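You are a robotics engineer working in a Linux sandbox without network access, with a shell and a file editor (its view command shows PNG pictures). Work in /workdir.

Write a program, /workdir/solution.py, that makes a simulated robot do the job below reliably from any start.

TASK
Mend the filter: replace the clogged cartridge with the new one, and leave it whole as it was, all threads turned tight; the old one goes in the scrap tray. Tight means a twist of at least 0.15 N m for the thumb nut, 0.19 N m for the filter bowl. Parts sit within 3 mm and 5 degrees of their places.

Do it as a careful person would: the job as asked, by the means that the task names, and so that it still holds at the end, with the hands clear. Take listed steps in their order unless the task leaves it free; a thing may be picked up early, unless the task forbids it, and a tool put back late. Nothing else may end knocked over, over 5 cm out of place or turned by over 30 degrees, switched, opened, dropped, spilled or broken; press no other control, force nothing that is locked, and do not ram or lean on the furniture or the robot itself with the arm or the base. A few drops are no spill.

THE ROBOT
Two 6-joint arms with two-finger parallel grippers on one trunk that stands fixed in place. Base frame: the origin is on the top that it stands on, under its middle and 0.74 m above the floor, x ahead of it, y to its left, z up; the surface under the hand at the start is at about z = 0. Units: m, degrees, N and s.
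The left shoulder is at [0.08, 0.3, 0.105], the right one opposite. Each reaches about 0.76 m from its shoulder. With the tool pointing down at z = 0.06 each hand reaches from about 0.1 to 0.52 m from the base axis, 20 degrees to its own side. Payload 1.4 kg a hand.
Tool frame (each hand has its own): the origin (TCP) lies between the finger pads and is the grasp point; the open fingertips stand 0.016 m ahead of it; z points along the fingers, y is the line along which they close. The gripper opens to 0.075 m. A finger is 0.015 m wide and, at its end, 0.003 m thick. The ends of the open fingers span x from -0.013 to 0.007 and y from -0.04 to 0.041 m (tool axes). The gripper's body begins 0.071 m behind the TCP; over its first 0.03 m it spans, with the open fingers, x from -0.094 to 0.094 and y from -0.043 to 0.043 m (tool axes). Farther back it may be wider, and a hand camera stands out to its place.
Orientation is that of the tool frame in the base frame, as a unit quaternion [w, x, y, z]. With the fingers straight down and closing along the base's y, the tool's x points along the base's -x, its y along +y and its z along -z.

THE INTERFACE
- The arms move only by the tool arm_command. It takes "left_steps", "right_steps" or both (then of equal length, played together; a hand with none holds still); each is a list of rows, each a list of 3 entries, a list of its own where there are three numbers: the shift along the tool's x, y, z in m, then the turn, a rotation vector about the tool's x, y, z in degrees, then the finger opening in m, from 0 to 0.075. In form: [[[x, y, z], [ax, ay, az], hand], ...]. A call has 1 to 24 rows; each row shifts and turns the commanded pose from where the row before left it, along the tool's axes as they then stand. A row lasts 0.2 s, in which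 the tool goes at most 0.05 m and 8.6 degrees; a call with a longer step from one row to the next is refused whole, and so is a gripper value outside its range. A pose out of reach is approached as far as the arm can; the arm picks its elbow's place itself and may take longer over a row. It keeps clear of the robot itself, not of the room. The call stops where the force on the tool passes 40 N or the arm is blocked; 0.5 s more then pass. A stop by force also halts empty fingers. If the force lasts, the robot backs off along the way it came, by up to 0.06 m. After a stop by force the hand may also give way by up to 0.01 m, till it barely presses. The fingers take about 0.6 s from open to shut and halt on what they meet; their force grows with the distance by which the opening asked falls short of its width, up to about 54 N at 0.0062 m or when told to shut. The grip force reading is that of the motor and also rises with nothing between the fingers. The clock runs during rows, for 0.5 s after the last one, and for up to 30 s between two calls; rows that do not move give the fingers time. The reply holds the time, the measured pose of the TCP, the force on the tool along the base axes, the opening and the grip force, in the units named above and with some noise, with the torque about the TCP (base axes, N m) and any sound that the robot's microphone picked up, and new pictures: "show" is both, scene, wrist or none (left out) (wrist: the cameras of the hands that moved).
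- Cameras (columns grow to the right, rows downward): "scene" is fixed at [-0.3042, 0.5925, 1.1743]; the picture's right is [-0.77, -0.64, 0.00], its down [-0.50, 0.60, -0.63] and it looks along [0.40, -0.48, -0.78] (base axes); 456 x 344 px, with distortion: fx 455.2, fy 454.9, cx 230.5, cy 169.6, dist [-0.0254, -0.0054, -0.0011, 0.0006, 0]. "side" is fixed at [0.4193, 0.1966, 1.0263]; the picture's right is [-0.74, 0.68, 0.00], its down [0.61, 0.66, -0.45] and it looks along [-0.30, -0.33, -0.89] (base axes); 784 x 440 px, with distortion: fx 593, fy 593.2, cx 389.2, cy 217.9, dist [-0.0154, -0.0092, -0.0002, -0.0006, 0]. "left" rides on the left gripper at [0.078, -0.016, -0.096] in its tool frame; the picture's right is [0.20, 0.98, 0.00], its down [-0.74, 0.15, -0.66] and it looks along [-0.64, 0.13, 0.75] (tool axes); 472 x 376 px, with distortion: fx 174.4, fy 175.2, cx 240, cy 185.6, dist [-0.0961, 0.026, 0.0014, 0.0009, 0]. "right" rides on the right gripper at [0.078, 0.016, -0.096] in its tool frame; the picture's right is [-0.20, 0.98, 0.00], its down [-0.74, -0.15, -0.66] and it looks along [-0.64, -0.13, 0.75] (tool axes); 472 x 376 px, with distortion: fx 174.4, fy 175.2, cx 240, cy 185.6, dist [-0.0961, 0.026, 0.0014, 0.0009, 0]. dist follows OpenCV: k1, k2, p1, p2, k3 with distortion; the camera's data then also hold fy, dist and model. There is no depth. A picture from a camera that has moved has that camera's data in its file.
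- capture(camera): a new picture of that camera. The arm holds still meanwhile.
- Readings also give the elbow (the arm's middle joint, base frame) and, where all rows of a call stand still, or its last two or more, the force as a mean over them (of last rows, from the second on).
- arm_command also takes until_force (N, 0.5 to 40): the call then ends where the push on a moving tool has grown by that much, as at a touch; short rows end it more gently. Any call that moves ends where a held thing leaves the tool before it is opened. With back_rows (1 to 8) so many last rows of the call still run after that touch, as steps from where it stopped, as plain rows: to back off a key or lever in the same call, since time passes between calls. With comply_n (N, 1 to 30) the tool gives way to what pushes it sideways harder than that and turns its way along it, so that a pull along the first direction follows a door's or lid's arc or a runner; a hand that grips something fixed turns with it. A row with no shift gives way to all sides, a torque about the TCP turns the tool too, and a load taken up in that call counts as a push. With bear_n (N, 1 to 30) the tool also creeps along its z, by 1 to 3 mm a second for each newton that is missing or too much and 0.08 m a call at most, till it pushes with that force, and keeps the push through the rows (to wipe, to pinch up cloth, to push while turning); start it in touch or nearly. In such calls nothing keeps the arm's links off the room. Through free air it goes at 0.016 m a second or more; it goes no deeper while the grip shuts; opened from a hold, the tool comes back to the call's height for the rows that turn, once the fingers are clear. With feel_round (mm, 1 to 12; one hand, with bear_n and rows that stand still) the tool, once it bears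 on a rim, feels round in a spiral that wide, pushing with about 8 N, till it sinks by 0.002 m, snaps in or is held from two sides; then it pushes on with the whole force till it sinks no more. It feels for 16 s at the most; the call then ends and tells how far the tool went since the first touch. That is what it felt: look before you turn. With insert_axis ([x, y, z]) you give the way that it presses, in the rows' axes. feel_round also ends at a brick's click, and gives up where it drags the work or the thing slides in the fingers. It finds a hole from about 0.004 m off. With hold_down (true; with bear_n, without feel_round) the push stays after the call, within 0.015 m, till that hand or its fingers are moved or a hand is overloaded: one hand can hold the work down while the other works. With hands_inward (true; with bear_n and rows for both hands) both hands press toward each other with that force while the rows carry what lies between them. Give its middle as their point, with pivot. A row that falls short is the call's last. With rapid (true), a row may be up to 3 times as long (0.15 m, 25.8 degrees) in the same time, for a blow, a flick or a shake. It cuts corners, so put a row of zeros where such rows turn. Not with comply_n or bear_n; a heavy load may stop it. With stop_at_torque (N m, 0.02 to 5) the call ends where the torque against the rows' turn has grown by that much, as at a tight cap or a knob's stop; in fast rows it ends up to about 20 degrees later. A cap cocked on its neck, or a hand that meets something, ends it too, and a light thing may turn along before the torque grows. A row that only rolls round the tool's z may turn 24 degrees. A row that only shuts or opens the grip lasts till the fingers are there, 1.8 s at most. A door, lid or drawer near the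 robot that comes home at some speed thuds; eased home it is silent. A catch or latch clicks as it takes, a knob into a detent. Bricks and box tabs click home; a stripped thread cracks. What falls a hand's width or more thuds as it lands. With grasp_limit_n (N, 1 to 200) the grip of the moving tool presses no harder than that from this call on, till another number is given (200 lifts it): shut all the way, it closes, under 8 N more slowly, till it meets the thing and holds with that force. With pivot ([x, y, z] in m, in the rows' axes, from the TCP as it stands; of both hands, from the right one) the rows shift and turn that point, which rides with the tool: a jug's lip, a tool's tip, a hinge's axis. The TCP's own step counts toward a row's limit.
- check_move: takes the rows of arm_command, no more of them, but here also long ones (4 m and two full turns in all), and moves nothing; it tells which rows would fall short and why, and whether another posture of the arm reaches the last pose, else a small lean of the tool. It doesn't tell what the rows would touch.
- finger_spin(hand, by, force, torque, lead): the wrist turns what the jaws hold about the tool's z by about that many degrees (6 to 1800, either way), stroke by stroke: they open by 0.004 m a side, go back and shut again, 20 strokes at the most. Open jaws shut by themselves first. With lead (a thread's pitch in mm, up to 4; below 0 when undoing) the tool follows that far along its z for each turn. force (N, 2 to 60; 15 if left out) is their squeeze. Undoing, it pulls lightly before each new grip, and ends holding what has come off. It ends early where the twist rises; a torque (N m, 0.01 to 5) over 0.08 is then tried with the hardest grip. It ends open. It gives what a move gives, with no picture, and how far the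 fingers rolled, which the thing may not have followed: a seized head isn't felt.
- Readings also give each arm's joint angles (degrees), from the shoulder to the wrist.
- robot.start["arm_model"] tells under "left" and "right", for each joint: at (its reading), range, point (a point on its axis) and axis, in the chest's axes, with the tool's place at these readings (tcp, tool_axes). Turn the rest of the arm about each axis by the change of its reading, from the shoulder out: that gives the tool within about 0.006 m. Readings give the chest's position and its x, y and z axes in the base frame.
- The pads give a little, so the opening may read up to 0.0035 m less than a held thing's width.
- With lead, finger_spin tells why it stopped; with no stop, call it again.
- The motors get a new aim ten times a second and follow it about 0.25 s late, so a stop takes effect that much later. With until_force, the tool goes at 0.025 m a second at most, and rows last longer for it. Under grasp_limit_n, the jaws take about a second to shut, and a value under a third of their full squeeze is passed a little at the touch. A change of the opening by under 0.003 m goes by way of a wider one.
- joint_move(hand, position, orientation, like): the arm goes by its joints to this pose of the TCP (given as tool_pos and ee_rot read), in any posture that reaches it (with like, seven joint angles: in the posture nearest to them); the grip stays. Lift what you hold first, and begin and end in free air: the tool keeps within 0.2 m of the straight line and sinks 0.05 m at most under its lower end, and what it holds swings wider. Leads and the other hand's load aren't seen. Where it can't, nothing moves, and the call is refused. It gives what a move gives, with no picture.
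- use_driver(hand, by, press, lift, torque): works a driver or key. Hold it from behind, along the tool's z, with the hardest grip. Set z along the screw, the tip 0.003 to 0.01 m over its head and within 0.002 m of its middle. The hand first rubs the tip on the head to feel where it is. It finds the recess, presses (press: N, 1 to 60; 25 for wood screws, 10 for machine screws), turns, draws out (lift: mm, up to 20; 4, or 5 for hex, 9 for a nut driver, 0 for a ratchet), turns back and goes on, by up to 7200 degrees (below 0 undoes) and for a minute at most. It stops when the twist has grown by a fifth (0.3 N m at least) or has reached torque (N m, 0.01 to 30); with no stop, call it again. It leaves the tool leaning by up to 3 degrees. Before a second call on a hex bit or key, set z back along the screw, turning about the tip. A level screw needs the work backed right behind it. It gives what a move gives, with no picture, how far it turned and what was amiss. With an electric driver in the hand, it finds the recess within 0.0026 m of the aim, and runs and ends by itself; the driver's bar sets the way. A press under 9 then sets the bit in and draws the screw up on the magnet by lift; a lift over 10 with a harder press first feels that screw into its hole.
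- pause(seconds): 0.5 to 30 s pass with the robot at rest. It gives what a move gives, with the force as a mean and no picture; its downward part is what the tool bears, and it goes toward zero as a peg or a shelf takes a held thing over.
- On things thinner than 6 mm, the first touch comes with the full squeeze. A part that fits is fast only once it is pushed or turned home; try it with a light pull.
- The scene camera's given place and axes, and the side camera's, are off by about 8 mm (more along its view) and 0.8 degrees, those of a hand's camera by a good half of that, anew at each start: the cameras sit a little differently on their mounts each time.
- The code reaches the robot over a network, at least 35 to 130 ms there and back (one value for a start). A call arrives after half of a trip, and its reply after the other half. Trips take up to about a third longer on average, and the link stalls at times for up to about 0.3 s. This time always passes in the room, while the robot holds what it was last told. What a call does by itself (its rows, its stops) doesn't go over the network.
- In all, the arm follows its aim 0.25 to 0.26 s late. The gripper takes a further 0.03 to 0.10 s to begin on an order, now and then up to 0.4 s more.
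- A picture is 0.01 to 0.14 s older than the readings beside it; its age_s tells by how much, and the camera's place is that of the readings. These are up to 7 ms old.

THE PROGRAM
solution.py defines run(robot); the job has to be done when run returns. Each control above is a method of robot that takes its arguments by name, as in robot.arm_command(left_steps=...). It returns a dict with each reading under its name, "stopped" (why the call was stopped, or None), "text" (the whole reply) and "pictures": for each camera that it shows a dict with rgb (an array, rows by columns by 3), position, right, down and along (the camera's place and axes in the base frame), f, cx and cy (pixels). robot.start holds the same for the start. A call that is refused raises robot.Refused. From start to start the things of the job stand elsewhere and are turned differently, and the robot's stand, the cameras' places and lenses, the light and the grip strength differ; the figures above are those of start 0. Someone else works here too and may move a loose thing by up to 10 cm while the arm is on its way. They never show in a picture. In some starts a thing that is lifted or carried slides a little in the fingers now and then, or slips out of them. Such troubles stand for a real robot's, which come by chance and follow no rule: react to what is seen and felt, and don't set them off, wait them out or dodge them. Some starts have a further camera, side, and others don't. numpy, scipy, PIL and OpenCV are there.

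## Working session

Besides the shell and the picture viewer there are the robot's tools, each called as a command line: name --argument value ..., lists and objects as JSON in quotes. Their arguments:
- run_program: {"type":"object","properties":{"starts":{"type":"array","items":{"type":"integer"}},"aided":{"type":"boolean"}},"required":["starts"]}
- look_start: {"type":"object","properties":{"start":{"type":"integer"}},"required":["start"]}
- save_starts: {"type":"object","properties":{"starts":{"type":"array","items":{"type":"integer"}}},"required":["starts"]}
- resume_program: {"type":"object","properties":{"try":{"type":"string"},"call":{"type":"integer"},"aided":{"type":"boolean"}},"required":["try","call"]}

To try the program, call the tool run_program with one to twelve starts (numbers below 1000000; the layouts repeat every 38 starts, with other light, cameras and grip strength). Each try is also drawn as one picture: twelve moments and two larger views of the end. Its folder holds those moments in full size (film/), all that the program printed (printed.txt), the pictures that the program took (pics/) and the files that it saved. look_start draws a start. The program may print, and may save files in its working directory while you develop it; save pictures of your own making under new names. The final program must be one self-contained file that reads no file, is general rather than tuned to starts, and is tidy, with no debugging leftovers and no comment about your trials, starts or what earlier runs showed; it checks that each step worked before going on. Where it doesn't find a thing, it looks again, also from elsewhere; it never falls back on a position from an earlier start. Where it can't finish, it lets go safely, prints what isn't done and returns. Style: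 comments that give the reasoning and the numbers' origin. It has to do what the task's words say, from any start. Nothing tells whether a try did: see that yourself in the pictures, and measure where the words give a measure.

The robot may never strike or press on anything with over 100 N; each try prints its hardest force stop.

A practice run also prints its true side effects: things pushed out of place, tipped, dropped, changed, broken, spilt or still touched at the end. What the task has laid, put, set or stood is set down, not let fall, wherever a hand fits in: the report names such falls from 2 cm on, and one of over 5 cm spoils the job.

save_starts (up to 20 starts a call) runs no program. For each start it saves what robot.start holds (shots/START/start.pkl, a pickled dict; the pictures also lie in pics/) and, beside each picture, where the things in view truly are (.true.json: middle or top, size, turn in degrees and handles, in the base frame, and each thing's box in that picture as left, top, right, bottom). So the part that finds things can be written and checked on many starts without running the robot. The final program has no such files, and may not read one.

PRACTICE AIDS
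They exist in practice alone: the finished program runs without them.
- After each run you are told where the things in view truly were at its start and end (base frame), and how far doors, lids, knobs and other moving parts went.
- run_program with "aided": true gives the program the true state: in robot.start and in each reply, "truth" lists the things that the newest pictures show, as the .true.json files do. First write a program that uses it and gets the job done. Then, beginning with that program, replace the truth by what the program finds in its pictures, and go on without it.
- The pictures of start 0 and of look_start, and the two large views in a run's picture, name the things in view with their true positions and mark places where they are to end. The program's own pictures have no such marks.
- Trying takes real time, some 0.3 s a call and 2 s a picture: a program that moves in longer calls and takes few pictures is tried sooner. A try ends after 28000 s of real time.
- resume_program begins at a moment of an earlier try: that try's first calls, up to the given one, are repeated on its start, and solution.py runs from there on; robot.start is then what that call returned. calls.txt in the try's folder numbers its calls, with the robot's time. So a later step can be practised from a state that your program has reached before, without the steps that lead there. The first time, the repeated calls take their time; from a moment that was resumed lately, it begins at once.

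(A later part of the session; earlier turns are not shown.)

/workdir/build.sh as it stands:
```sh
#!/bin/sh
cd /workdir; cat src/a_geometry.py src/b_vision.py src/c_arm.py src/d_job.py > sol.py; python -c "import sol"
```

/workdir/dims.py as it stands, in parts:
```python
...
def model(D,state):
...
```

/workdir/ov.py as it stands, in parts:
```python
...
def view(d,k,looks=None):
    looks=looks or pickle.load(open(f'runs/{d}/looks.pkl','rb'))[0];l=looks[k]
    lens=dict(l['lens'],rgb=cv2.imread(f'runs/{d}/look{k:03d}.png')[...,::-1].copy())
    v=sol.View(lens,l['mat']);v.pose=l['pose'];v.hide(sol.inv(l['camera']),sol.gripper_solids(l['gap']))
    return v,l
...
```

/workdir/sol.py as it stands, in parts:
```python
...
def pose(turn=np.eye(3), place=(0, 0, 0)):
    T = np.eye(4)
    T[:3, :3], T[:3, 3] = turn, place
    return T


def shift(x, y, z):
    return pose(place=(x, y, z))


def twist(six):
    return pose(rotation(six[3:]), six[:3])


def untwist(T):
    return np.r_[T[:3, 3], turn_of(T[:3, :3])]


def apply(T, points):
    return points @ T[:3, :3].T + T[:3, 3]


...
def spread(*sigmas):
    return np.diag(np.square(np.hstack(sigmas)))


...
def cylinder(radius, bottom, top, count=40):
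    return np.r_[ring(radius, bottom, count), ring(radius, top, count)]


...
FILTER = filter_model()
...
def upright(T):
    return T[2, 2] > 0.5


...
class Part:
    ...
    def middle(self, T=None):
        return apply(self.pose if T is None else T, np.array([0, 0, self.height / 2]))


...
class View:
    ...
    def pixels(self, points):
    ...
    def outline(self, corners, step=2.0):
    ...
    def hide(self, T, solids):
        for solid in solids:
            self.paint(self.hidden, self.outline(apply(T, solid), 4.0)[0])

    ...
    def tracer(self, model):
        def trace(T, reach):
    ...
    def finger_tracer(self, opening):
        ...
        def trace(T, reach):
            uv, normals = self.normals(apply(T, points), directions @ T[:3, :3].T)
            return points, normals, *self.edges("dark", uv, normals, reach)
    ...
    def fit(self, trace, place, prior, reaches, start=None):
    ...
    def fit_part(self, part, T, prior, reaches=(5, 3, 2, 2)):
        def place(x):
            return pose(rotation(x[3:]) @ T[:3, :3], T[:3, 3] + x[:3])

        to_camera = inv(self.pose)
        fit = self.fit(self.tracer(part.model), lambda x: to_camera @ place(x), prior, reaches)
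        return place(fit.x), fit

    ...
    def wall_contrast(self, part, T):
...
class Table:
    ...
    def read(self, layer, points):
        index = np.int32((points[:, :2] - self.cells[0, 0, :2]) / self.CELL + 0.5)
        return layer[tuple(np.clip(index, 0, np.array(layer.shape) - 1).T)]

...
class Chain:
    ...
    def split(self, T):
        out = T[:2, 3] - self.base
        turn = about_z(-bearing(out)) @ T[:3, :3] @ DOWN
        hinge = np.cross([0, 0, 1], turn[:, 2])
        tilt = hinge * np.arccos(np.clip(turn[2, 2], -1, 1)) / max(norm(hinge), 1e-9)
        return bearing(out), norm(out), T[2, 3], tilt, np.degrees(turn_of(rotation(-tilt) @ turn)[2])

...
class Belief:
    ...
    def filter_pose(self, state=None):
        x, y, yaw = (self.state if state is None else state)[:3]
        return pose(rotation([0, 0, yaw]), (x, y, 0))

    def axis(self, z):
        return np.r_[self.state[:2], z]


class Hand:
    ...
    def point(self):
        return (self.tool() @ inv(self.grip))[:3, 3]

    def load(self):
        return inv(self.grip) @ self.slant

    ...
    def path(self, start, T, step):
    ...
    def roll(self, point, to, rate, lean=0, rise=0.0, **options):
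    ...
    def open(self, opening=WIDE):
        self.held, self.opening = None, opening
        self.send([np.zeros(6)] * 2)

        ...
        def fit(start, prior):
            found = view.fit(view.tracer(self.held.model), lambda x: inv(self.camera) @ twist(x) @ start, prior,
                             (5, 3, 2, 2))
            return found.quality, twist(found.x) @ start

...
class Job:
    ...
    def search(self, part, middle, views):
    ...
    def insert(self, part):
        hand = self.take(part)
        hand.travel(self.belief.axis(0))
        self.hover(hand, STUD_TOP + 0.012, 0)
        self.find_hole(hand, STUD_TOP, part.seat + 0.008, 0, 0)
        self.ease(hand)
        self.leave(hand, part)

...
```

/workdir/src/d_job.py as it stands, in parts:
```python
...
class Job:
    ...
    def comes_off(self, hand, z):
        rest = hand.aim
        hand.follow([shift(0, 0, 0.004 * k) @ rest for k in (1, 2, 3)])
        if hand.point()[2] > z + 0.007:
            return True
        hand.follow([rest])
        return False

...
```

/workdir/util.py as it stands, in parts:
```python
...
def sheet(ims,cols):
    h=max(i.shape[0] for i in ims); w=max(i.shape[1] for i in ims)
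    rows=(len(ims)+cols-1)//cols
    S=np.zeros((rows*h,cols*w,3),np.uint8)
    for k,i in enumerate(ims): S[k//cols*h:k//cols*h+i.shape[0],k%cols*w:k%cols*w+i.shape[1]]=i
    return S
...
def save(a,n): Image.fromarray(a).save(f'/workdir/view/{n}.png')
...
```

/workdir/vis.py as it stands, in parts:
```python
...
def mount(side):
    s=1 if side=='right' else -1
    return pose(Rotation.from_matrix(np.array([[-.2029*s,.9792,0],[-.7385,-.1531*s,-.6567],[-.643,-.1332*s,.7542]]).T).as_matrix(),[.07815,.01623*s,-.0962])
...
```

View /workdir/view/ov.png

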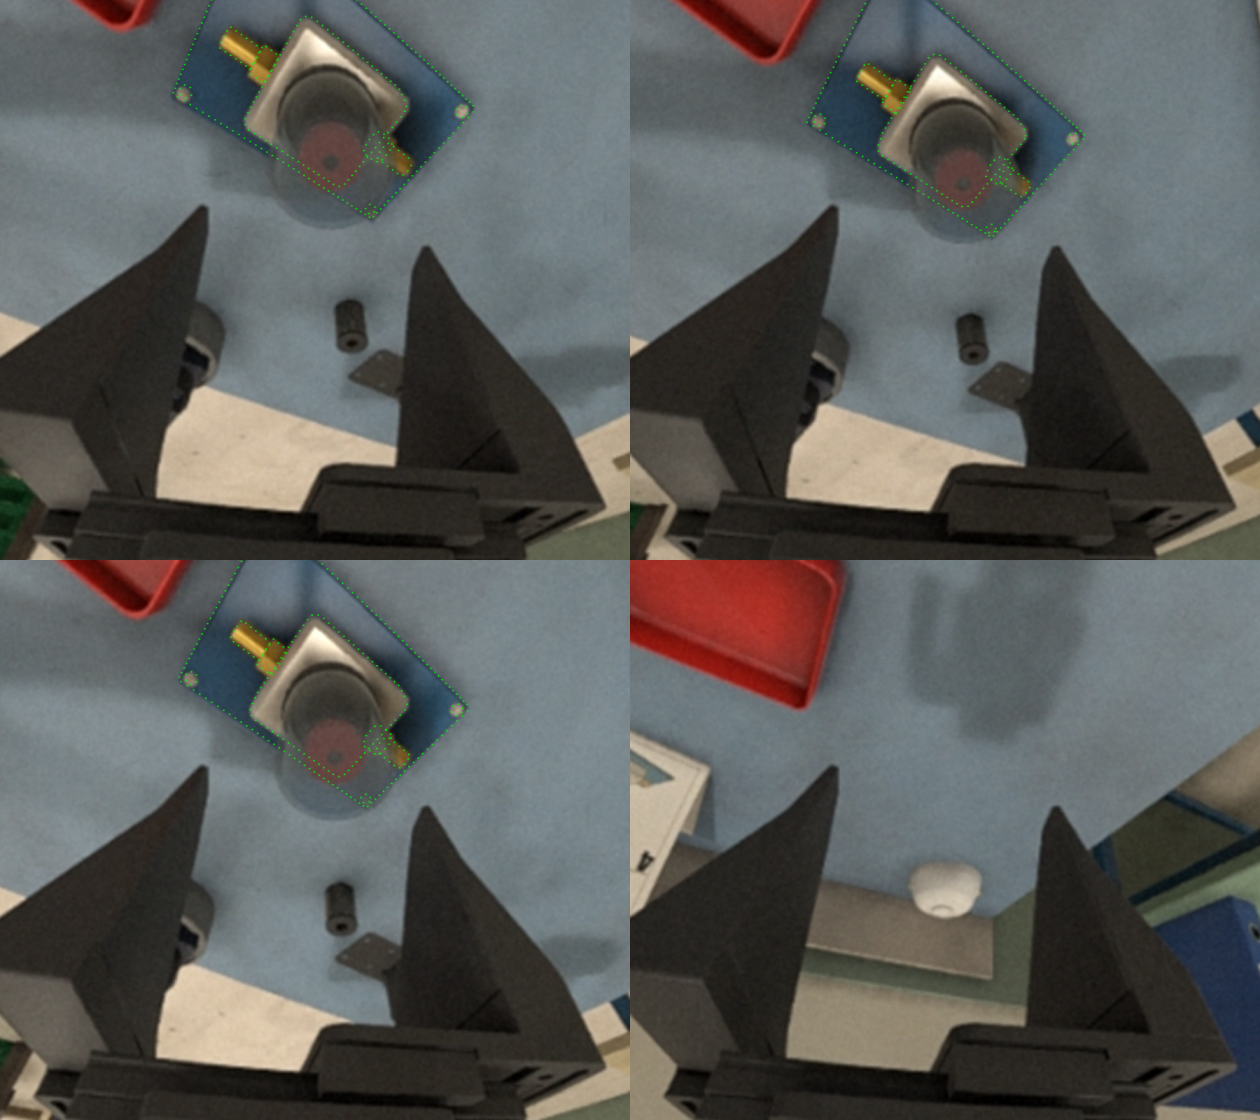

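```bash
cd /workdir && cat > q11.py <<'E'
import sys,pickle,numpy as np,cv2
sys.path.insert(0,'.');import sol,ov,util
from sol import *
np.set_printoptions(suppress=True,precision=1,linewidth=200)
d=sys.argv[1]
for k in sys.argv[2:]:
    v,l=ov.view(d,int(k));F=Belief().filter_pose(l['state']);E=inv(F)@l['tool'];print(k,'state',l['state'][:2]*1000,np.degrees(l['state'][2:9]),np.degrees(l['state'][15:21]))
    prior=spread([.012]*3,[.05]*3);rng=np.random.default_rng(0);out=[]
    for a in range(30):
        f=v.fit(v.tracer(FILTER),lambda x:inv(E@twist(x)@l['camera']),prior,(8,5,3,2,2,2,2),rng.multivariate_normal(np.zeros(6),prior)*.6*(a>0));out.append((f.quality,a,f.count,np.r_[f.x[:3]*1000,np.degrees(f.x[3:])]))
    print('  first %.2f'%out[0][0],out[0][3])
    for o in sorted(out,key=lambda o:-o[0])[:8:2]: print('   %.2f'%o[0],*o[1:])
E
python q11.py 028_start28 0 2 3 4; grep -ah "LOOK.* fixed" runs/02[78]*/trace.txt | python -c "
import sys,re,numpy as np
q=[max(float(x) for x in re.findall(r'fi:([\d.]+)/',l.split(' p ')[0])[:(1 if 'held' in l else 99)]) for l in sys.stdin]
print(len(q),np.percentile(q,[0,1,2,5,10,25,50]))"
```

```text
0 state [265.3   9.8] [91.6 -0.3 -0.1  0.2  2.7  0.3 -2.1] [-0.4  0.1  0.2 -1.6 -1.  -0.1]
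  first 0.57 [ 3.3 -0.1  0.8  0.1  1.  -0.5]
   0.84 18 105 [ 0.3  6.6  4.9 -2.7  0.6 -1.5]
   0.58 28 138 [ 3.  -0.4  0.4 -0.   1.1 -0.5]
   0.58 11 136 [ 2.9 -0.6  0.3 -0.   1.2 -0.6]
   0.58 9 136 [ 3.2 -0.2  0.7  0.1  1.  -0.5]
2 state [266.3  32.4] [92.6 -0.5 -0.7  0.1  4.3 -3.3 -1.4] [-0.5  0.2  0.1 -1.2 -1.5 -0.7]
  first 0.84 [-7.9 -6.   4.3 -2.1  3.   0.2]
   0.84 21 310 [-7.9 -6.   4.3 -2.1  3.   0.2]
   0.84 15 310 [-7.9 -6.   4.3 -2.1  3.   0.2]
   0.84 18 310 [-7.9 -6.   4.3 -2.1  3.   0.2]
   0.84 8 311 [-7.9 -6.   4.3 -2.1  3.   0.2]
3 state [269.8  29.3] [90.8 -0.3 -1.1 -0.   4.5 -2.7 -2.9] [-0.6  0.2  0.1 -1.2 -1.5 -0.6]
  first 0.86 [-4.5 -5.2  2.1 -1.7  1.6 -0.1]
   0.86 13 267 [-4.5 -5.2  2.1 -1.7  1.6 -0.1]
   0.86 25 267 [-4.5 -5.2  2.1 -1.7  1.6 -0.1]
   0.86 18 267 [-4.5 -5.2  2.1 -1.7  1.6 -0.1]
   0.86 28 267 [-4.5 -5.2  2.1 -1.7  1.6 -0.1]
4 state [271.6  25.9] [90.3 -0.3 -1.1  0.   4.1 -2.4 -3.5] [-0.6  0.2  0.1 -1.2 -1.5 -0.6]
  first 0.85 [-2.5 -3.3  1.3 -1.2  0.9 -0. ]
   0.85 16 290 [-2.7 -3.3  1.3 -1.2  1.  -0. ]
   0.85 7 290 [-2.7 -3.3  1.3 -1.2  1.  -0. ]
   0.85 24 290 [-2.7 -3.3  1.3 -1.2  1.  -0. ]
   0.85 11 289 [-2.6 -3.3  1.3 -1.2  1.  -0. ]
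757 [0.55   0.6412 0.67   0.688  0.72   0.79   0.85  ]
```

```bash
cd /workdir && cat > q12.py <<'E'
import sys,pickle,numpy as np,cv2,glob
sys.path.insert(0,'.');import sol,ov,util
from sol import *
np.set_printoptions(suppress=True,precision=1,linewidth=200)
def mountfit(v,l,reaches=(10, 8, 5, 3, 2, 2),start=None):
    c=l['lens'];mount=inv(l['reading'])@pose(np.array([c['right'],c['down'],c['along']]).T,c['position'])
    v.hidden[:]=0
    return mount,v.fit(v.finger_tracer(l['gap']),lambda x:inv(mount@twist(x)),spread(0.0025, 0.0025, 0.005, [0.006] * 3),reaches,start)
if __name__=='__main__':
  d=sys.argv[1];ims=[]
  for k in sys.argv[2:]:
    v,l=ov.view(d,int(k));mount,f=mountfit(v,l);e=untwist(inv(mount)@l['camera'])
    print(k,l['side'],'q%.2f'%f.quality,np.r_[f.x[:3]*1000,np.degrees(f.x[3:])],'used',np.r_[e[:3]*1000,np.degrees(e[3:])])
    im=cv2.resize(v.lens['rgb'],None,fx=2,fy=2,interpolation=cv2.INTER_CUBIC)
    for C,col in((l['camera'],(255,0,0)),(mount@twist(f.x),(0,255,0))):
        p=v.finger_tracer(l['gap'])(inv(C),2)[0]
        for u in v.pixels(apply(inv(C),p)): cv2.circle(im,tuple(np.int32(((u+.5)*2-.5)*16)),10,col,-1,cv2.LINE_AA,4)
    ims.append(im[240:640,120:860])
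  util.save(util.sheet(ims[:2],2),'ov')
E
python q12.py 028_start28 0 4 2 3 1
```

```text
0 left q0.84 [ 4.1  1.2  8.6  0.1  0.2 -0.2] used [ 0.5  2.2 -8.2 -0.4  0.  -0.1]
4 left q0.55 [  1.1   3.1 -12.   -0.2   0.1  -0. ] used [ 2.5  2.6 -7.8 -0.3 -0.1 -0.1]
2 left q0.52 [ 1.6  3.2 -9.8 -0.2  0.1 -0.1] used [ 2.3  2.9 -8.1 -0.3 -0.1 -0. ]
3 left q0.50 [ 1.4  2.9 -9.  -0.2  0.1 -0. ] used [ 1.8  2.4 -7.7 -0.4 -0.  -0.1]
1 right q0.89 [-5.9  1.  -8.6  0.  -0.1  0.3] used [-6.   1.2 -8.4  0.2 -0.1  0.3]
```

View /workdir/view/ov.png

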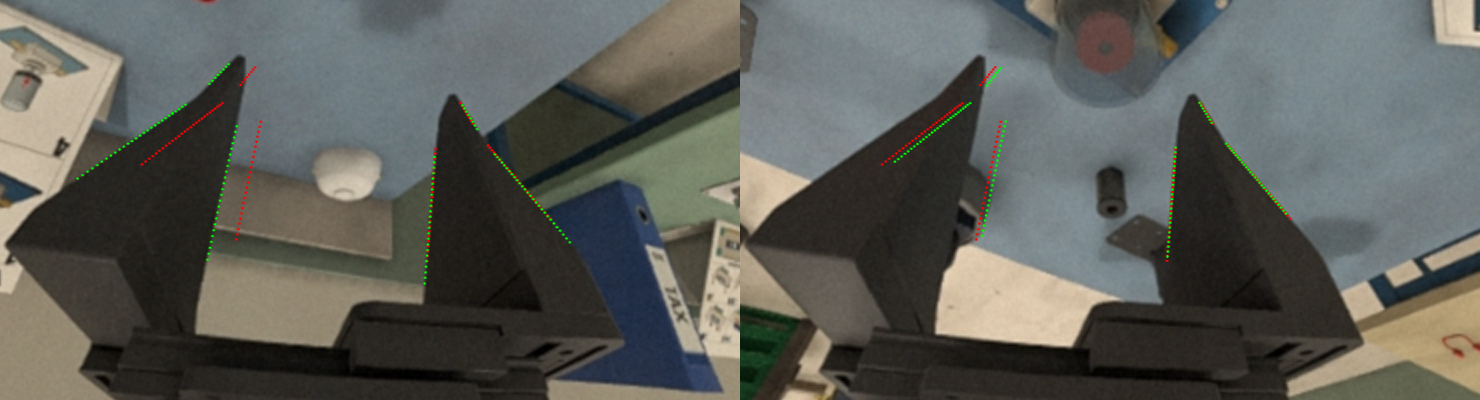

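```bash
cd /workdir && cat > t7.py <<'E'
import sys,pickle,numpy as np,cv2,glob
sys.path.insert(0,'.');import sol,ov,util,q12
from sol import *
rows=[]
for d in sorted(glob.glob('runs/02[2578]_*')):
    looks=pickle.load(open(d+'/looks.pkl','rb'))[0]
    for k in (0,1):
        v,l=ov.view(d[5:],k,looks);rng=np.random.default_rng(0);fs=[]
        for a in range(14):
            mount,f=q12.mountfit(v,l,start=rng.normal(size=6)*[.004,.004,.007,0,0,0]*(a>0));fs.append(f)
        b=max(fs,key=lambda f:f.quality);e=untwist(inv(mount@twist(b.x))@l['camera'])
        wrong=[f.quality for f in fs if norm((f.x-b.x)[:3])>.003]
        rows.append((b.quality,max(wrong,default=0),len(wrong),norm(e[:3])*1000,*b.x[:3]*1000,*np.degrees(b.x[3:])))
        if norm(e[:3])>.0025 or b.quality<.75: print(d,k,np.round(rows[-1],2))
np.set_printoptions(suppress=True,precision=2,linewidth=200)
rows=np.array(rows);print(np.percentile(rows,[0,5,50,95,100],axis=0),rows.std(0))
E
python t7.py
```

```text
runs/028_start28 0 [ 0.8  0.3  4.  17.2  4.1  1.2  8.6  0.1  0.2 -0.2]
[[  0.77   0.     0.     0.06  -5.88  -7.91 -14.21  -0.26  -0.29  -0.42]
 [  0.83   0.     0.     0.1   -4.4   -6.5   -8.6   -0.21  -0.21  -0.24]
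 [  0.9    0.44   3.     0.26   0.25  -2.45   0.7    0.07   0.08   0.05]
 [  0.98   0.52   7.     0.57   4.8    1.85   8.96   0.27   0.26   0.29]
 [  0.99   0.53  10.    17.25   6.32   6.22   9.81   0.32   0.42   0.34]] [0.05 0.14 2.47 1.89 2.66 2.75 5.26 0.15 0.14 0.17]
```

```bash
cd /workdir && python - <<'E'
import re,glob,numpy as np,collections
np.set_printoptions(suppress=True,precision=1,linewidth=200)
R=collections.defaultdict(list)
for d in glob.glob('runs/02[578]_*'):
    if 'start28' in d: continue
    L=[l for l in open(d+'/trace.txt') if re.match(r'[\d.]+ [lr] ',l)]
    z=lambda l:float(re.search(r' p \[(.*?)\]',l)[1].split()[2])
    for i,l in enumerate(L):
        if 'comes_off n3' in l:
            off='comes_off n1' not in L[i+1]
            R['screw' if 'screw_on' in l else 'unscrew',z(l)>80,off].append(z(l)-z(L[i-1]))
for k,v in R.items(): print(k,len(v),np.percentile(v,[0,1,50,99,100]))
E
cat > t8.py <<'E'
import sys,pickle,numpy as np,glob
sys.path.insert(0,'.');import sol,ov,util
from sol import *
class R: start=util.load(0)
J=Job(R);part=J.bowl;w=[]
for d in sorted(glob.glob('runs/02[578]_*')):
    looks=pickle.load(open(d+'/looks.pkl','rb'))[0]
    for k,l in enumerate(looks[:45]):
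        if l['held'] or not('close_in' in l['stack'] or 'set_down' in l['stack']): continue
        for t in l['truth']:
            c=np.array(t['centre'])+[*l['state'][:2],0]-l['F0']
            if t['name']=='filter bowl' and norm((c-l['point'])[:2])<.02:
                v=ov.view(d[5:],k,looks)[0];T,f=v.fit_part(part,pose(place=c-[0,0,.042]),spread(0.005, 0.005, 0.0015, .015,.015, 0.2));w.append((v.wall_contrast(part,T),l['point'][2]))
w=np.array(w);print([(round(a,1),round(b,2)) for a,b in w[w[:,0].argsort()][:20].tolist()],np.median(w[:,0]))
E
python t8.py
```

```text
('unscrew', False, False) 135 [-0.2 -0.1  0.4  1.1  1.2]
('unscrew', False, True) 27 [ 5.4  5.5  7.9 10.3 10.4]
('unscrew', True, False) 270 [-0.2 -0.   0.4  1.   1.2]
('unscrew', True, True) 27 [ 7.2  7.3  9.5 11.2 11.3]
('screw', True, False) 22 [0.2 0.2 0.5 1.1 1.1]
('screw', False, False) 21 [0.1 0.1 0.8 1.1 1.1]Traceback (most recent call last):
  File "/workdir/t8.py", line 11, in <module>
    c=np.array(t['centre'])+[*l['state'][:2],0]-l['F0']
               ~^^^^^^^^^^
KeyError: 'centre'
```

```bash
cd /workdir && sed -i "s/            c=np.array(t\['centre'\])/            c=np.array(t.get('centre',[9,9,9]))/" t8.py && python t8.py; python q10.py 028_start23:30:b 028_start23:33:b | head -8
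```

```text
[(2.1, 0.03), (2.6, 0.09), (2.8, 0.09), (2.9, 0.09), (3.4, 0.14), (3.5, 0.14), (3.6, 0.09), (3.8, 0.09), (3.8, 0.09), (3.8, 0.08), (3.8, 0.08), (3.8, 0.09), (3.9, 0.09), (3.9, 0.14), (4.1, 0.09), (4.4, 0.09), (4.5, 0.09), (4.5, 0.03), (4.8, 0.03), (5.0, 0.09)] 6.195988178253174
028_start23:30:b true [130.48 -81.2   42.  ] -53.0 0
   True 1.00 [129 -82  42] 65 q1.00/13 8.2
   False 0.73 [132 -66  27] 85 q0.43/33 4.6
   False 0.73 [ 124 -137   27] -97 q0.15/33 4.2
   False 0.71 [107 -74  27] 152 q0.33/33 3.9
   False 0.71 [ 166 -100   27] -22 q0.18/32 4.1
   False 0.67 [173 -77  27] 14 q0.21/32 4.5
   False 0.67 [101 -97  27] -159 q0.36/30 3.7
```

View /workdir/view/ov.png

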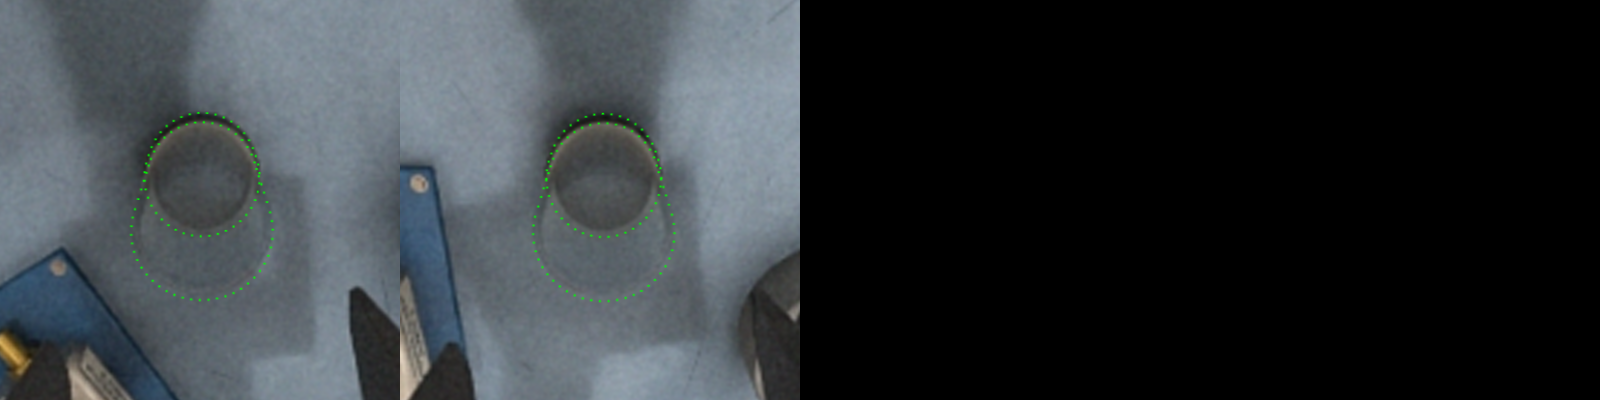

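```bash
cd /workdir && cat > t8.py <<'E'
import sys,pickle,numpy as np,glob
sys.path.insert(0,'.');import sol,ov,util
from sol import *
np.set_printoptions(suppress=True,precision=2,linewidth=200)
class R: start=util.load(0)
J=Job(R);part=J.bowl;cases=[]
for d in sorted(glob.glob('runs/02[578]_*')):
    if 'start28' in d: continue
    looks=pickle.load(open(d+'/looks.pkl','rb'))[0]
    for k,l in enumerate(looks[:45]):
        for t in l['truth']:
            c=np.array(t.get('centre',[9,9,9]))+[*l['state'][:2],0]-l['F0']
            if t['name']=='filter bowl' and norm((c-l['point'])[:2])<.02:
                kind='held' if l['held']=='filter bowl' else 'filter' if c[2]>.06 else 'table'
                v=ov.view(d[5:],k,looks)[0];T=l['tool']@inv(l['grip']) if kind=='held' else pose(place=c-[0,0,.042])
                cases.append((kind,v,T,c))
for vn,occ in {'now':[cylinder(.026,.014,.084)],'r22':[cylinder(.022,.014,.084)],'r18':[cylinder(.018,.014,.084)],'top':[cylinder(.022,.05,.084)],'none':[]}.items():
    part.model=[(o,None) for o in occ]+[(cylinder(.0275,0,.014),'dark')]
    for kind in ('table','filter','held'):
        r=[]
        for kk,v,T,c in cases:
            if kk!=kind: continue
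            F,f=v.fit_part(part,shift(.001,-.001,0)@T,spread(0.005, 0.005, 0.0015, .015,.015, 0.2) if kk!='held' else spread(.001,.001,.002,.015,.015,.1));e=(part.middle(F)-c)*1000;r.append((f.quality,f.count,norm(e[:2]),e[2]))
        r=np.array(r);print(vn,kind,len(r),'q',np.percentile(r[:,0],[0,10,50]),'n',np.percentile(r[:,1],[0,10,50]),'e',np.percentile(r[:,2],[50,90,100]),'dz',np.percentile(r[:,3],[0,50,100]))
E
python t8.py
```

```text
now table 97 q [0.76 0.89 1.  ] n [11.  15.6 25. ] e [0.99 1.91 2.98] dz [-0.19  0.02  0.44]
now filter 85 q [0.95 1.   1.  ] n [21. 22. 24.] e [0.27 0.65 0.9 ] dz [-0.09 -0.02  0.11]
now held 128 q [0.36 0.86 0.97] n [31. 36. 39.] e [0.98 2.38 5.12] dz [-7.85 -0.32  4.59]
r22 table 97 q [0.53 0.66 0.78] n [34. 36. 45.] e [1.09 2.08 3.04] dz [0.08 0.32 1.27]
r22 filter 85 q [0.8  0.84 0.95] n [40. 42. 43.] e [0.37 0.68 1.07] dz [-0.18  0.37  0.74]
r22 held 128 q [0.42 0.76 0.9 ] n [54. 55. 57.] e [1.22 2.47 4.92] dz [-6.94  0.55  4.99]
r18 table 97 q [0.45 0.58 0.7 ] n [41. 42. 52.] e [1.12 2.12 3.1 ] dz [0.12 0.39 1.4 ]
r18 filter 85 q [0.72 0.77 0.85] n [47. 48. 51.] e [0.38 0.7  1.03] dz [-0.08  0.44  0.83]
r18 held 128 q [0.36 0.69 0.86] n [60. 63. 65.] e [1.21 2.62 4.86] dz [-7.88  0.76  4.95]
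top table 97 q [0.52 0.66 0.78] n [35. 36. 45.] e [1.11 2.09 3.05] dz [0.08 0.34 1.25]
top filter 85 q [0.81 0.84 0.95] n [40. 43. 45.] e [0.37 0.68 1.07] dz [-0.15  0.4   0.83]
top held 128 q [0.39 0.73 0.88] n [56.  58.7 61. ] e [1.2  2.52 4.95] dz [-6.46  0.65  5.04]
none table 97 q [0.3  0.41 0.53] n [61. 63. 75.] e [1.36 2.66 3.72] dz [-0.46  0.34  2.04]
none filter 85 q [0.52 0.55 0.6 ] n [68. 71. 74.] e [0.38 0.67 1.03] dz [-0.43  0.52  0.89]
none held 128 q [0.42 0.58 0.77] n [88. 91. 94.] e [1.24 2.48 4.41] dz [-7.92  1.13  4.04]
```

```bash
cd /workdir && sed -i "s/^for vn,occ in .*/for vn,occ in {'r25':[cylinder(.025,.014,.084)],'r24.3':[cylinder(.0243,.014,.084)]}.items():/" t8.py && python t8.py
```

```text
r25 table 97 q [0.66 0.81 0.94] n [18. 21. 30.] e [1.03 1.94 3.02] dz [-0.01  0.11  0.99]
r25 filter 85 q [0.86 0.94 1.  ] n [24. 27. 30.] e [0.29 0.64 0.91] dz [-0.06  0.09  0.26]
r25 held 128 q [0.46 0.81 0.93] n [41.  45.7 49. ] e [1.18 2.36 5.08] dz [-7.54  0.3   5.15]
r24.3 table 97 q [0.6  0.74 0.88] n [24. 25. 36.] e [1.06 2.04 3.01] dz [0.07 0.27 1.21]
r24.3 filter 85 q [0.82 0.89 0.97] n [30. 32. 36.] e [0.3  0.67 0.99] dz [0.1  0.27 0.45]
r24.3 held 128 q [0.42 0.77 0.91] n [47. 50. 52.] e [1.22 2.47 5.08] dz [-7.07  0.45  5.3 ]
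```

```bash
cd /workdir && cat > ed.py <<'E'
class F:
    def __init__(f,n): f.p='/workdir/src/'+n+'.py';f.s=open(f.p).read()
    def __enter__(f): return f
    def __exit__(f,t,*a):
        if t is None: open(f.p,'w').write(f.s)
    def rep(f,a,b):
        assert f.s.count(a)==1,(f.s.count(a),a);f.s=f.s.replace(a,b)
    def between(f,a,b,new):
        i=f.s.index(a);j=f.s.index(b,i);f.s=f.s[:i]+new+f.s[j:]
E
python - <<'E'
from ed import F
with F('a_geometry') as f:
    f.rep("[(cylinder(width / 2, band, height), None), (cylinder(radius, 0, band), \"dark\")]","[(cylinder(width / 2 - 0.001, band, height), None), (cylinder(radius, 0, band), \"dark\")]")
with F('b_vision') as f:
    f.rep("        points, directions = self.outline(apply(inv(self.pose) @ T, part.model[0][0]))\n","        wall = cylinder(part.width / 2, part.band, part.height)\n        points, directions = self.outline(apply(inv(self.pose) @ T, wall))\n")
    f.rep("    def fit_part(self, part, T, prior, reaches=(5, 3, 2, 2)):","""    def best_fit(self, trace, place, prior, reaches, tries, enough):
        random, fits = np.random.default_rng(len(self.lens["rgb"].tobytes().split(b"\\0"))), []
        for start in [np.zeros(len(prior)), *random.multivariate_normal(np.zeros(len(prior)), prior, tries - 1)]:
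            fits.append(self.fit(trace, place, prior, reaches, start))
            if fits[-1].quality > enough:
                break
        return max(fits, key=lambda fit: fit.quality)

    def fit_part(self, part, T, prior, reaches=(5, 3, 2, 2)):""".replace("""np.random.default_rng(len(self.lens["rgb"].tobytes().split(b"\\0")))""","np.random.default_rng(0)"))
with F('c_arm') as f:
    f.between("        if self.camera is None:\n","        view.hide(inv(self.camera)","""        if self.camera_quality < 0.7 and not self.held:
            mount = inv(self.reading) @ view.pose
            fit = view.best_fit(view.finger_tracer(self.gap), lambda x: inv(mount @ twist(x)),
                                spread(0.003, 0.003, 0.006, [0.006] * 3), (10, 8, 5, 3, 2, 2), 25, 0.7)
            if fit.quality > self.camera_quality:
                self.camera, self.camera_quality = mount @ twist(fit.x), fit.quality
""")
    f.rep("        self.camera = self.mat = self.held = None\n","        self.camera = self.mat = self.held = None\n        self.camera_quality = -1\n")
with F('d_job') as f:
    f.rep("faint = max(1 - view.wall_contrast(part, T) / 7, 0) if part.clear else 0","faint = max(1 - view.wall_contrast(part, T) / 7, 0) if two_ended else 0")
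    f.rep("            for _ in range(3 if part.clear and not upright(T) else 1):\n","            two_ended = part.clear and not upright(T)\n            for _ in range(3 if two_ended else 1):\n")
    f.rep("                self.mistaken += [before] * (z == top)\n","                if z == top:\n                    self.mistaken.append(before)\n")
    f.rep("""    def comes_off(self, hand, z):
        rest = hand.aim
""","""    def comes_off(self, hand):
        rest, z = hand.aim, hand.point()[2]
""")
    f.rep("> z + 0.007:","> z + 0.0035:")
    f.rep("            before = hand.point()[2]\n            hand.roll(self.belief.axis(part.level), stroke, 20","            hand.roll(self.belief.axis(part.level), stroke, 20")
    f.rep("        before = hand.point()[2]\n        hand.roll(self.belief.axis(part.entry - 0.005)","        hand.roll(self.belief.axis(part.entry - 0.005)")
    f.s=f.s.replace("self.comes_off(hand, before)","self.comes_off(hand)").replace("self.comes_off(hand, hand.point()[2])","self.comes_off(hand)")
    f.rep("self.belief.axis(0)[:2]) < 0.01 and here[2]","self.belief.axis(0)[:2]) < 0.03 and here[2]")
E
./build.sh; grep -n "before" src/d_job.py
```

```text
211:            before = part.middle()
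212:            part.pose = self.sight(self.look(hand), part, before, span)[1]
216:                    self.mistaken.append(before)
218:            if norm(part.middle() - before) > allowed or abs(part.pose[:3, 2] @ seen[:3, 2]) < 0.97:
467:                raise Mishap(f"the {part.name} binds before its seat")
```

run_program --starts '[28,19,23,32,2,34,35,37,11,12,0,6]' --aided true

```text
start 28: the program ran to its end; ended at 884 s after 606 calls; force stops 0; side effects: none; picture: runs/029_start28/film.png
truly, at the start (base frame, m): cartridge middle [0.121, -0.134, 0.022], turned -98.0 degrees; thumb nut middle [0.27, 0.0, 0.103], turned -90.0 degrees; filter bowl middle [0.27, 0.0, 0.084], turned -90.0 degrees; clogged cartridge middle [0.27, 0.0, 0.074], turned -90.0 degrees; scrap top [0.307, 0.185, 0.004], turned -94.0 degrees; scrap tray middle [0.307, 0.185, 0.018], turned -94.0 degrees; leaflet middle [0.568, -0.078, 0.133], turned -105.0 degrees; dust mask middle [0.65, 0.5, 0.032], turned -70.0 degrees
truly, at the end (base frame, m): cartridge middle [0.27, 0.0, 0.074], turned -172.0 degrees; thumb nut middle [0.27, 0.0, 0.103], turned -47.0 degrees; filter bowl middle [0.27, 0.0, 0.084], turned 23.0 degrees; clogged cartridge middle [0.31, 0.199, 0.026], turned -57.0 degrees; scrap top [0.307, 0.185, 0.004], turned -94.0 degrees; scrap tray middle [0.307, 0.185, 0.018], turned -94.0 degrees
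cpu 34 clock 884 looks 36

start 19: the program ran to its end; ended at 826 s after 561 calls; force stops 0; side effects: none; picture: runs/029_start19/film.png
truly, at the start (base frame, m): cartridge middle [0.187, -0.184, 0.022], turned 116.0 degrees; thumb nut middle [0.22, 0.0, 0.103], turned -90.0 degrees; filter bowl middle [0.22, 0.0, 0.084], turned -90.0 degrees; clogged cartridge middle [0.22, 0.0, 0.074], turned -90.0 degrees; scrap top [0.305, 0.201, 0.004], turned -63.0 degrees; scrap tray middle [0.305, 0.201, 0.018], turned -63.0 degrees; dust mask middle [0.6, 0.5, 0.032], turned -70.0 degrees; leaflet middle [0.566, 0.011, 0.133], turned -79.0 degrees
truly, at the end (base frame, m): cartridge middle [0.22, 0.0, 0.074], turned 77.0 degrees; thumb nut middle [0.22, 0.0, 0.103], turned -105.0 degrees; filter bowl middle [0.22, 0.0, 0.084], turned 28.0 degrees; clogged cartridge middle [0.301, 0.21, 0.026], turned -49.0 degrees; scrap top [0.305, 0.201, 0.004], turned -63.0 degrees; scrap tray middle [0.305, 0.201, 0.018], turned -63.0 degrees
cpu 33 clock 826 looks 38

start 23: the program ran to its end; ended at 981 s after 610 calls; force stops 0; side effects: none; picture: runs/029_start23/film.png
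truly, at the start (base frame, m): cartridge middle [0.242, -0.241, 0.022], turned 34.0 degrees; thumb nut middle [0.27, 0.0, 0.103], turned -90.0 degrees; filter bowl middle [0.27, 0.0, 0.084], turned -90.0 degrees; clogged cartridge middle [0.27, 0.0, 0.074], turned -90.0 degrees; scrap top [0.249, 0.254, 0.004], turned -97.0 degrees; scrap tray middle [0.249, 0.254, 0.018], turned -97.0 degrees; leaflet middle [0.599, 0.12, 0.133], turned -92.0 degrees; dust mask middle [0.65, 0.5, 0.032], turned -70.0 degrees
truly, at the end (base frame, m): cartridge middle [0.269, 0.0, 0.074], turned 160.0 degrees; thumb nut middle [0.27, 0.0, 0.103], turned -70.0 degrees; filter bowl middle [0.27, 0.0, 0.084], turned 25.0 degrees; clogged cartridge middle [0.249, 0.254, 0.026], turned -55.0 degrees; scrap top [0.249, 0.254, 0.004], turned -97.0 degrees; scrap tray middle [0.249, 0.254, 0.018], turned -97.0 degrees
cpu 46 clock 981 looks 46

start 32: the program ran to its end; ended at 841 s after 550 calls; force stops 0; side effects: none; picture: runs/029_start32/film.png
truly, at the start (base frame, m): cartridge middle [0.262, -0.191, 0.022], turned 10.0 degrees; thumb nut middle [0.27, -0.05, 0.103], turned -90.0 degrees; filter bowl middle [0.27, -0.05, 0.084], turned -90.0 degrees; clogged cartridge middle [0.27, -0.05, 0.074], turned -90.0 degrees; scrap top [0.225, 0.132, 0.004], turned -89.0 degrees; scrap tray middle [0.225, 0.132, 0.018], turned -89.0 degrees; dust mask middle [0.65, 0.45, 0.032], turned -70.0 degrees; leaflet middle [0.613, -0.039, 0.133], turned -96.0 degrees
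truly, at the end (base frame, m): cartridge middle [0.269, -0.05, 0.074], turned -25.0 degrees; thumb nut middle [0.27, -0.05, 0.103], turned -68.0 degrees; filter bowl middle [0.27, -0.05, 0.084], turned 27.0 degrees; clogged cartridge middle [0.225, 0.142, 0.026], turned -75.0 degrees; scrap top [0.225, 0.132, 0.004], turned -89.0 degrees; scrap tray middle [0.225, 0.132, 0.018], turned -89.0 degrees
cpu 34 clock 841 looks 38

start 2: the program ran to its end; ended at 855 s after 556 calls; force stops 0; side effects: none; picture: runs/029_start2/film.png
truly, at the start (base frame, m): cartridge middle [0.147, -0.226, 0.022], turned -3.0 degrees; thumb nut middle [0.27, -0.1, 0.103], turned -90.0 degrees; filter bowl middle [0.27, -0.1, 0.084], turned -90.0 degrees; clogged cartridge middle [0.27, -0.1, 0.074], turned -90.0 degrees; scrap top [0.224, 0.168, 0.004], turned -107.0 degrees; scrap tray middle [0.224, 0.168, 0.018], turned -107.0 degrees; leaflet middle [0.547, -0.076, 0.133], turned -102.0 degrees; dust mask middle [0.65, 0.4, 0.032], turned -70.0 degrees
truly, at the end (base frame, m): cartridge middle [0.27, -0.099, 0.074], turned -18.0 degrees; thumb nut middle [0.27, -0.1, 0.103], turned -55.0 degrees; filter bowl middle [0.27, -0.1, 0.084], turned 37.0 degrees; clogged cartridge middle [0.224, 0.169, 0.026], turned -55.0 degrees; scrap top [0.224, 0.168, 0.004], turned -107.0 degrees; scrap tray middle [0.224, 0.168, 0.018], turned -107.0 degrees; leaflet middle [0.547, -0.076, 0.133], turned -102.0 degrees
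cpu 40 clock 855 looks 37

start 34: the program ran to its end; ended at 934 s after 574 calls; force stops 0; side effects: none; picture: runs/029_start34/film.png
truly, at the start (base frame, m): cartridge middle [0.149, -0.124, 0.022], turned -156.0 degrees; thumb nut middle [0.27, 0.0, 0.103], turned -90.0 degrees; filter bowl middle [0.27, 0.0, 0.084], turned -90.0 degrees; clogged cartridge middle [0.27, 0.0, 0.074], turned -90.0 degrees; scrap top [0.243, 0.208, 0.004], turned -70.0 degrees; scrap tray middle [0.243, 0.208, 0.018], turned -70.0 degrees; leaflet middle [0.597, -0.116, 0.133], turned -78.0 degrees; dust mask middle [0.65, 0.5, 0.032], turned -70.0 degrees
truly, at the end (base frame, m): cartridge middle [0.271, 0.0, 0.074], turned -164.0 degrees; thumb nut middle [0.27, 0.0, 0.103], turned -78.0 degrees; filter bowl middle [0.27, 0.0, 0.084], turned 22.0 degrees; clogged cartridge middle [0.238, 0.216, 0.026], turned -60.0 degrees; scrap top [0.243, 0.208, 0.004], turned -70.0 degrees; scrap tray middle [0.243, 0.208, 0.018], turned -70.0 degrees
cpu 43 clock 934 looks 37

start 35: the program ran to its end; ended at 835 s after 568 calls; force stops 0; side effects: none; picture: runs/029_start35/film.png
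truly, at the start (base frame, m): cartridge middle [0.355, 0.047, 0.022], turned -70.0 degrees; thumb nut middle [0.22, 0.05, 0.103], turned -90.0 degrees; filter bowl middle [0.22, 0.05, 0.084], turned -90.0 degrees; clogged cartridge middle [0.22, 0.05, 0.074], turned -90.0 degrees; scrap top [0.314, 0.224, 0.004], turned -104.0 degrees; scrap tray middle [0.314, 0.224, 0.018], turned -104.0 degrees; leaflet middle [0.564, 0.09, 0.133], turned -102.0 degrees; dust mask middle [0.6, 0.55, 0.032], turned -70.0 degrees
truly, at the end (base frame, m): cartridge middle [0.22, 0.051, 0.074], turned -56.0 degrees; thumb nut middle [0.22, 0.05, 0.103], turned -78.0 degrees; filter bowl middle [0.22, 0.05, 0.084], turned 30.0 degrees; clogged cartridge middle [0.316, 0.22, 0.026], turned -53.0 degrees; scrap top [0.314, 0.224, 0.004], turned -104.0 degrees; scrap tray middle [0.314, 0.224, 0.018], turned -104.0 degrees; leaflet middle [0.564, 0.09, 0.133], turned -102.0 degrees
cpu 34 clock 835 looks 43

start 37: the program ran to its end; ended at 805 s after 552 calls; force stops 0; side effects: none; picture: runs/029_start37/film.png
truly, at the start (base frame, m): cartridge middle [0.216, -0.004, 0.022], turned -20.0 degrees; thumb nut middle [0.332, 0.163, 0.103], turned -135.0 degrees; filter bowl middle [0.332, 0.163, 0.084], turned -135.0 degrees; clogged cartridge middle [0.332, 0.163, 0.074], turned -135.0 degrees; scrap top [0.381, 0.405, 0.004], turned -170.0 degrees; scrap tray middle [0.381, 0.405, 0.018], turned -170.0 degrees; leaflet middle [0.589, 0.06, 0.133], turned -124.0 degrees
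truly, at the end (base frame, m): cartridge middle [0.332, 0.163, 0.074], turned 18.0 degrees; thumb nut middle [0.332, 0.163, 0.103], turned -116.0 degrees; filter bowl middle [0.332, 0.163, 0.084], turned -100.0 degrees; clogged cartridge middle [0.369, 0.398, 0.026], turned -89.0 degrees; scrap top [0.382, 0.405, 0.004], turned -170.0 degrees; scrap tray middle [0.382, 0.405, 0.018], turned -170.0 degrees
cpu 35 clock 805 looks 38

start 11: the program ran to its end; ended at 888 s after 597 calls; force stops 0; side effects: none; picture: runs/029_start11/film.png
truly, at the start (base frame, m): cartridge middle [0.352, -0.163, 0.022], turned 107.0 degrees; thumb nut middle [0.27, 0.0, 0.103], turned -90.0 degrees; filter bowl middle [0.27, 0.0, 0.084], turned -90.0 degrees; clogged cartridge middle [0.27, 0.0, 0.074], turned -90.0 degrees; scrap top [0.281, 0.205, 0.004], turned -113.0 degrees; scrap tray middle [0.281, 0.205, 0.018], turned -113.0 degrees; leaflet middle [0.546, -0.028, 0.133], turned -73.0 degrees; dust mask middle [0.65, 0.5, 0.032], turned -70.0 degrees
truly, at the end (base frame, m): cartridge middle [0.27, 0.0, 0.074], turned 136.0 degrees; thumb nut middle [0.27, 0.0, 0.103], turned -64.0 degrees; filter bowl middle [0.27, 0.0, 0.084], turned 28.0 degrees; clogged cartridge middle [0.279, 0.205, 0.026], turned -60.0 degrees; scrap top [0.281, 0.205, 0.004], turned -113.0 degrees; scrap tray middle [0.281, 0.205, 0.018], turned -113.0 degrees
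cpu 33 clock 888 looks 39

start 12: the program ran to its end; ended at 839 s after 547 calls; force stops 0; side effects: none; picture: runs/029_start12/film.png
truly, at the start (base frame, m): cartridge middle [0.271, 0.021, 0.022], turned 77.0 degrees; thumb nut middle [0.332, 0.163, 0.103], turned -135.0 degrees; filter bowl middle [0.332, 0.163, 0.084], turned -135.0 degrees; clogged cartridge middle [0.332, 0.163, 0.074], turned -135.0 degrees; scrap top [0.458, 0.418, 0.004], turned -157.0 degrees; scrap tray middle [0.458, 0.418, 0.018], turned -157.0 degrees; leaflet middle [0.5, -0.039, 0.133], turned -123.0 degrees
truly, at the end (base frame, m): cartridge middle [0.332, 0.163, 0.074], turned 105.0 degrees; thumb nut middle [0.332, 0.163, 0.103], turned -139.0 degrees; filter bowl middle [0.332, 0.163, 0.084], turned -11.0 degrees; clogged cartridge middle [0.464, 0.421, 0.026], turned -91.0 degrees; scrap top [0.458, 0.418, 0.004], turned -157.0 degrees; scrap tray middle [0.458, 0.418, 0.018], turned -157.0 degrees
cpu 34 clock 839 looks 40

start 0: the program ran to its end; ended at 789 s after 535 calls; force stops 0; side effects: none; picture: runs/029_start0/film.png
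truly, at the start (base frame, m): cartridge middle [0.235, -0.317, 0.022], turned 94.0 degrees; thumb nut middle [0.27, -0.1, 0.103], turned -90.0 degrees; filter bowl middle [0.27, -0.1, 0.084], turned -90.0 degrees; clogged cartridge middle [0.27, -0.1, 0.074], turned -90.0 degrees; scrap top [0.159, 0.061, 0.004], turned -125.0 degrees; leaflet middle [0.499, -0.218, 0.133], turned -90.0 degrees; dust mask middle [0.65, 0.4, 0.032], turned -70.0 degrees; scrap tray middle [0.159, 0.061, 0.018], turned -125.0 degrees
truly, at the end (base frame, m): cartridge middle [0.271, -0.1, 0.074], turned 85.0 degrees; thumb nut middle [0.27, -0.1, 0.103], turned -68.0 degrees; filter bowl middle [0.27, -0.1, 0.084], turned 31.0 degrees; clogged cartridge middle [0.153, 0.046, 0.026], turned -60.0 degrees; scrap top [0.159, 0.061, 0.004], turned -125.0 degrees; leaflet middle [0.499, -0.218, 0.133], turned -90.0 degrees; scrap tray middle [0.159, 0.061, 0.018], turned -125.0 degrees
cpu 33 clock 789 looks 35

start 6: the program ran to its end; ended at 793 s after 534 calls; force stops 0; side effects: none; picture: runs/029_start6/film.png
truly, at the start (base frame, m): cartridge middle [0.242, -0.028, 0.022], turned 179.0 degrees; thumb nut middle [0.332, 0.163, 0.103], turned -135.0 degrees; filter bowl middle [0.332, 0.163, 0.084], turned -135.0 degrees; clogged cartridge middle [0.332, 0.163, 0.074], turned -135.0 degrees; scrap top [0.467, 0.41, 0.004], turned -170.0 degrees; scrap tray middle [0.467, 0.41, 0.018], turned -170.0 degrees; leaflet middle [0.5, -0.011, 0.133], turned -130.0 degrees
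truly, at the end (base frame, m): cartridge middle [0.332, 0.163, 0.074], turned -147.0 degrees; thumb nut middle [0.332, 0.163, 0.103], turned -111.0 degrees; filter bowl middle [0.332, 0.163, 0.084], turned -12.0 degrees; clogged cartridge middle [0.456, 0.404, 0.026], turned -93.0 degrees; scrap top [0.467, 0.41, 0.004], turned -170.0 degrees; scrap tray middle [0.467, 0.41, 0.018], turned -170.0 degrees
cpu 31 clock 793 looks 38
```

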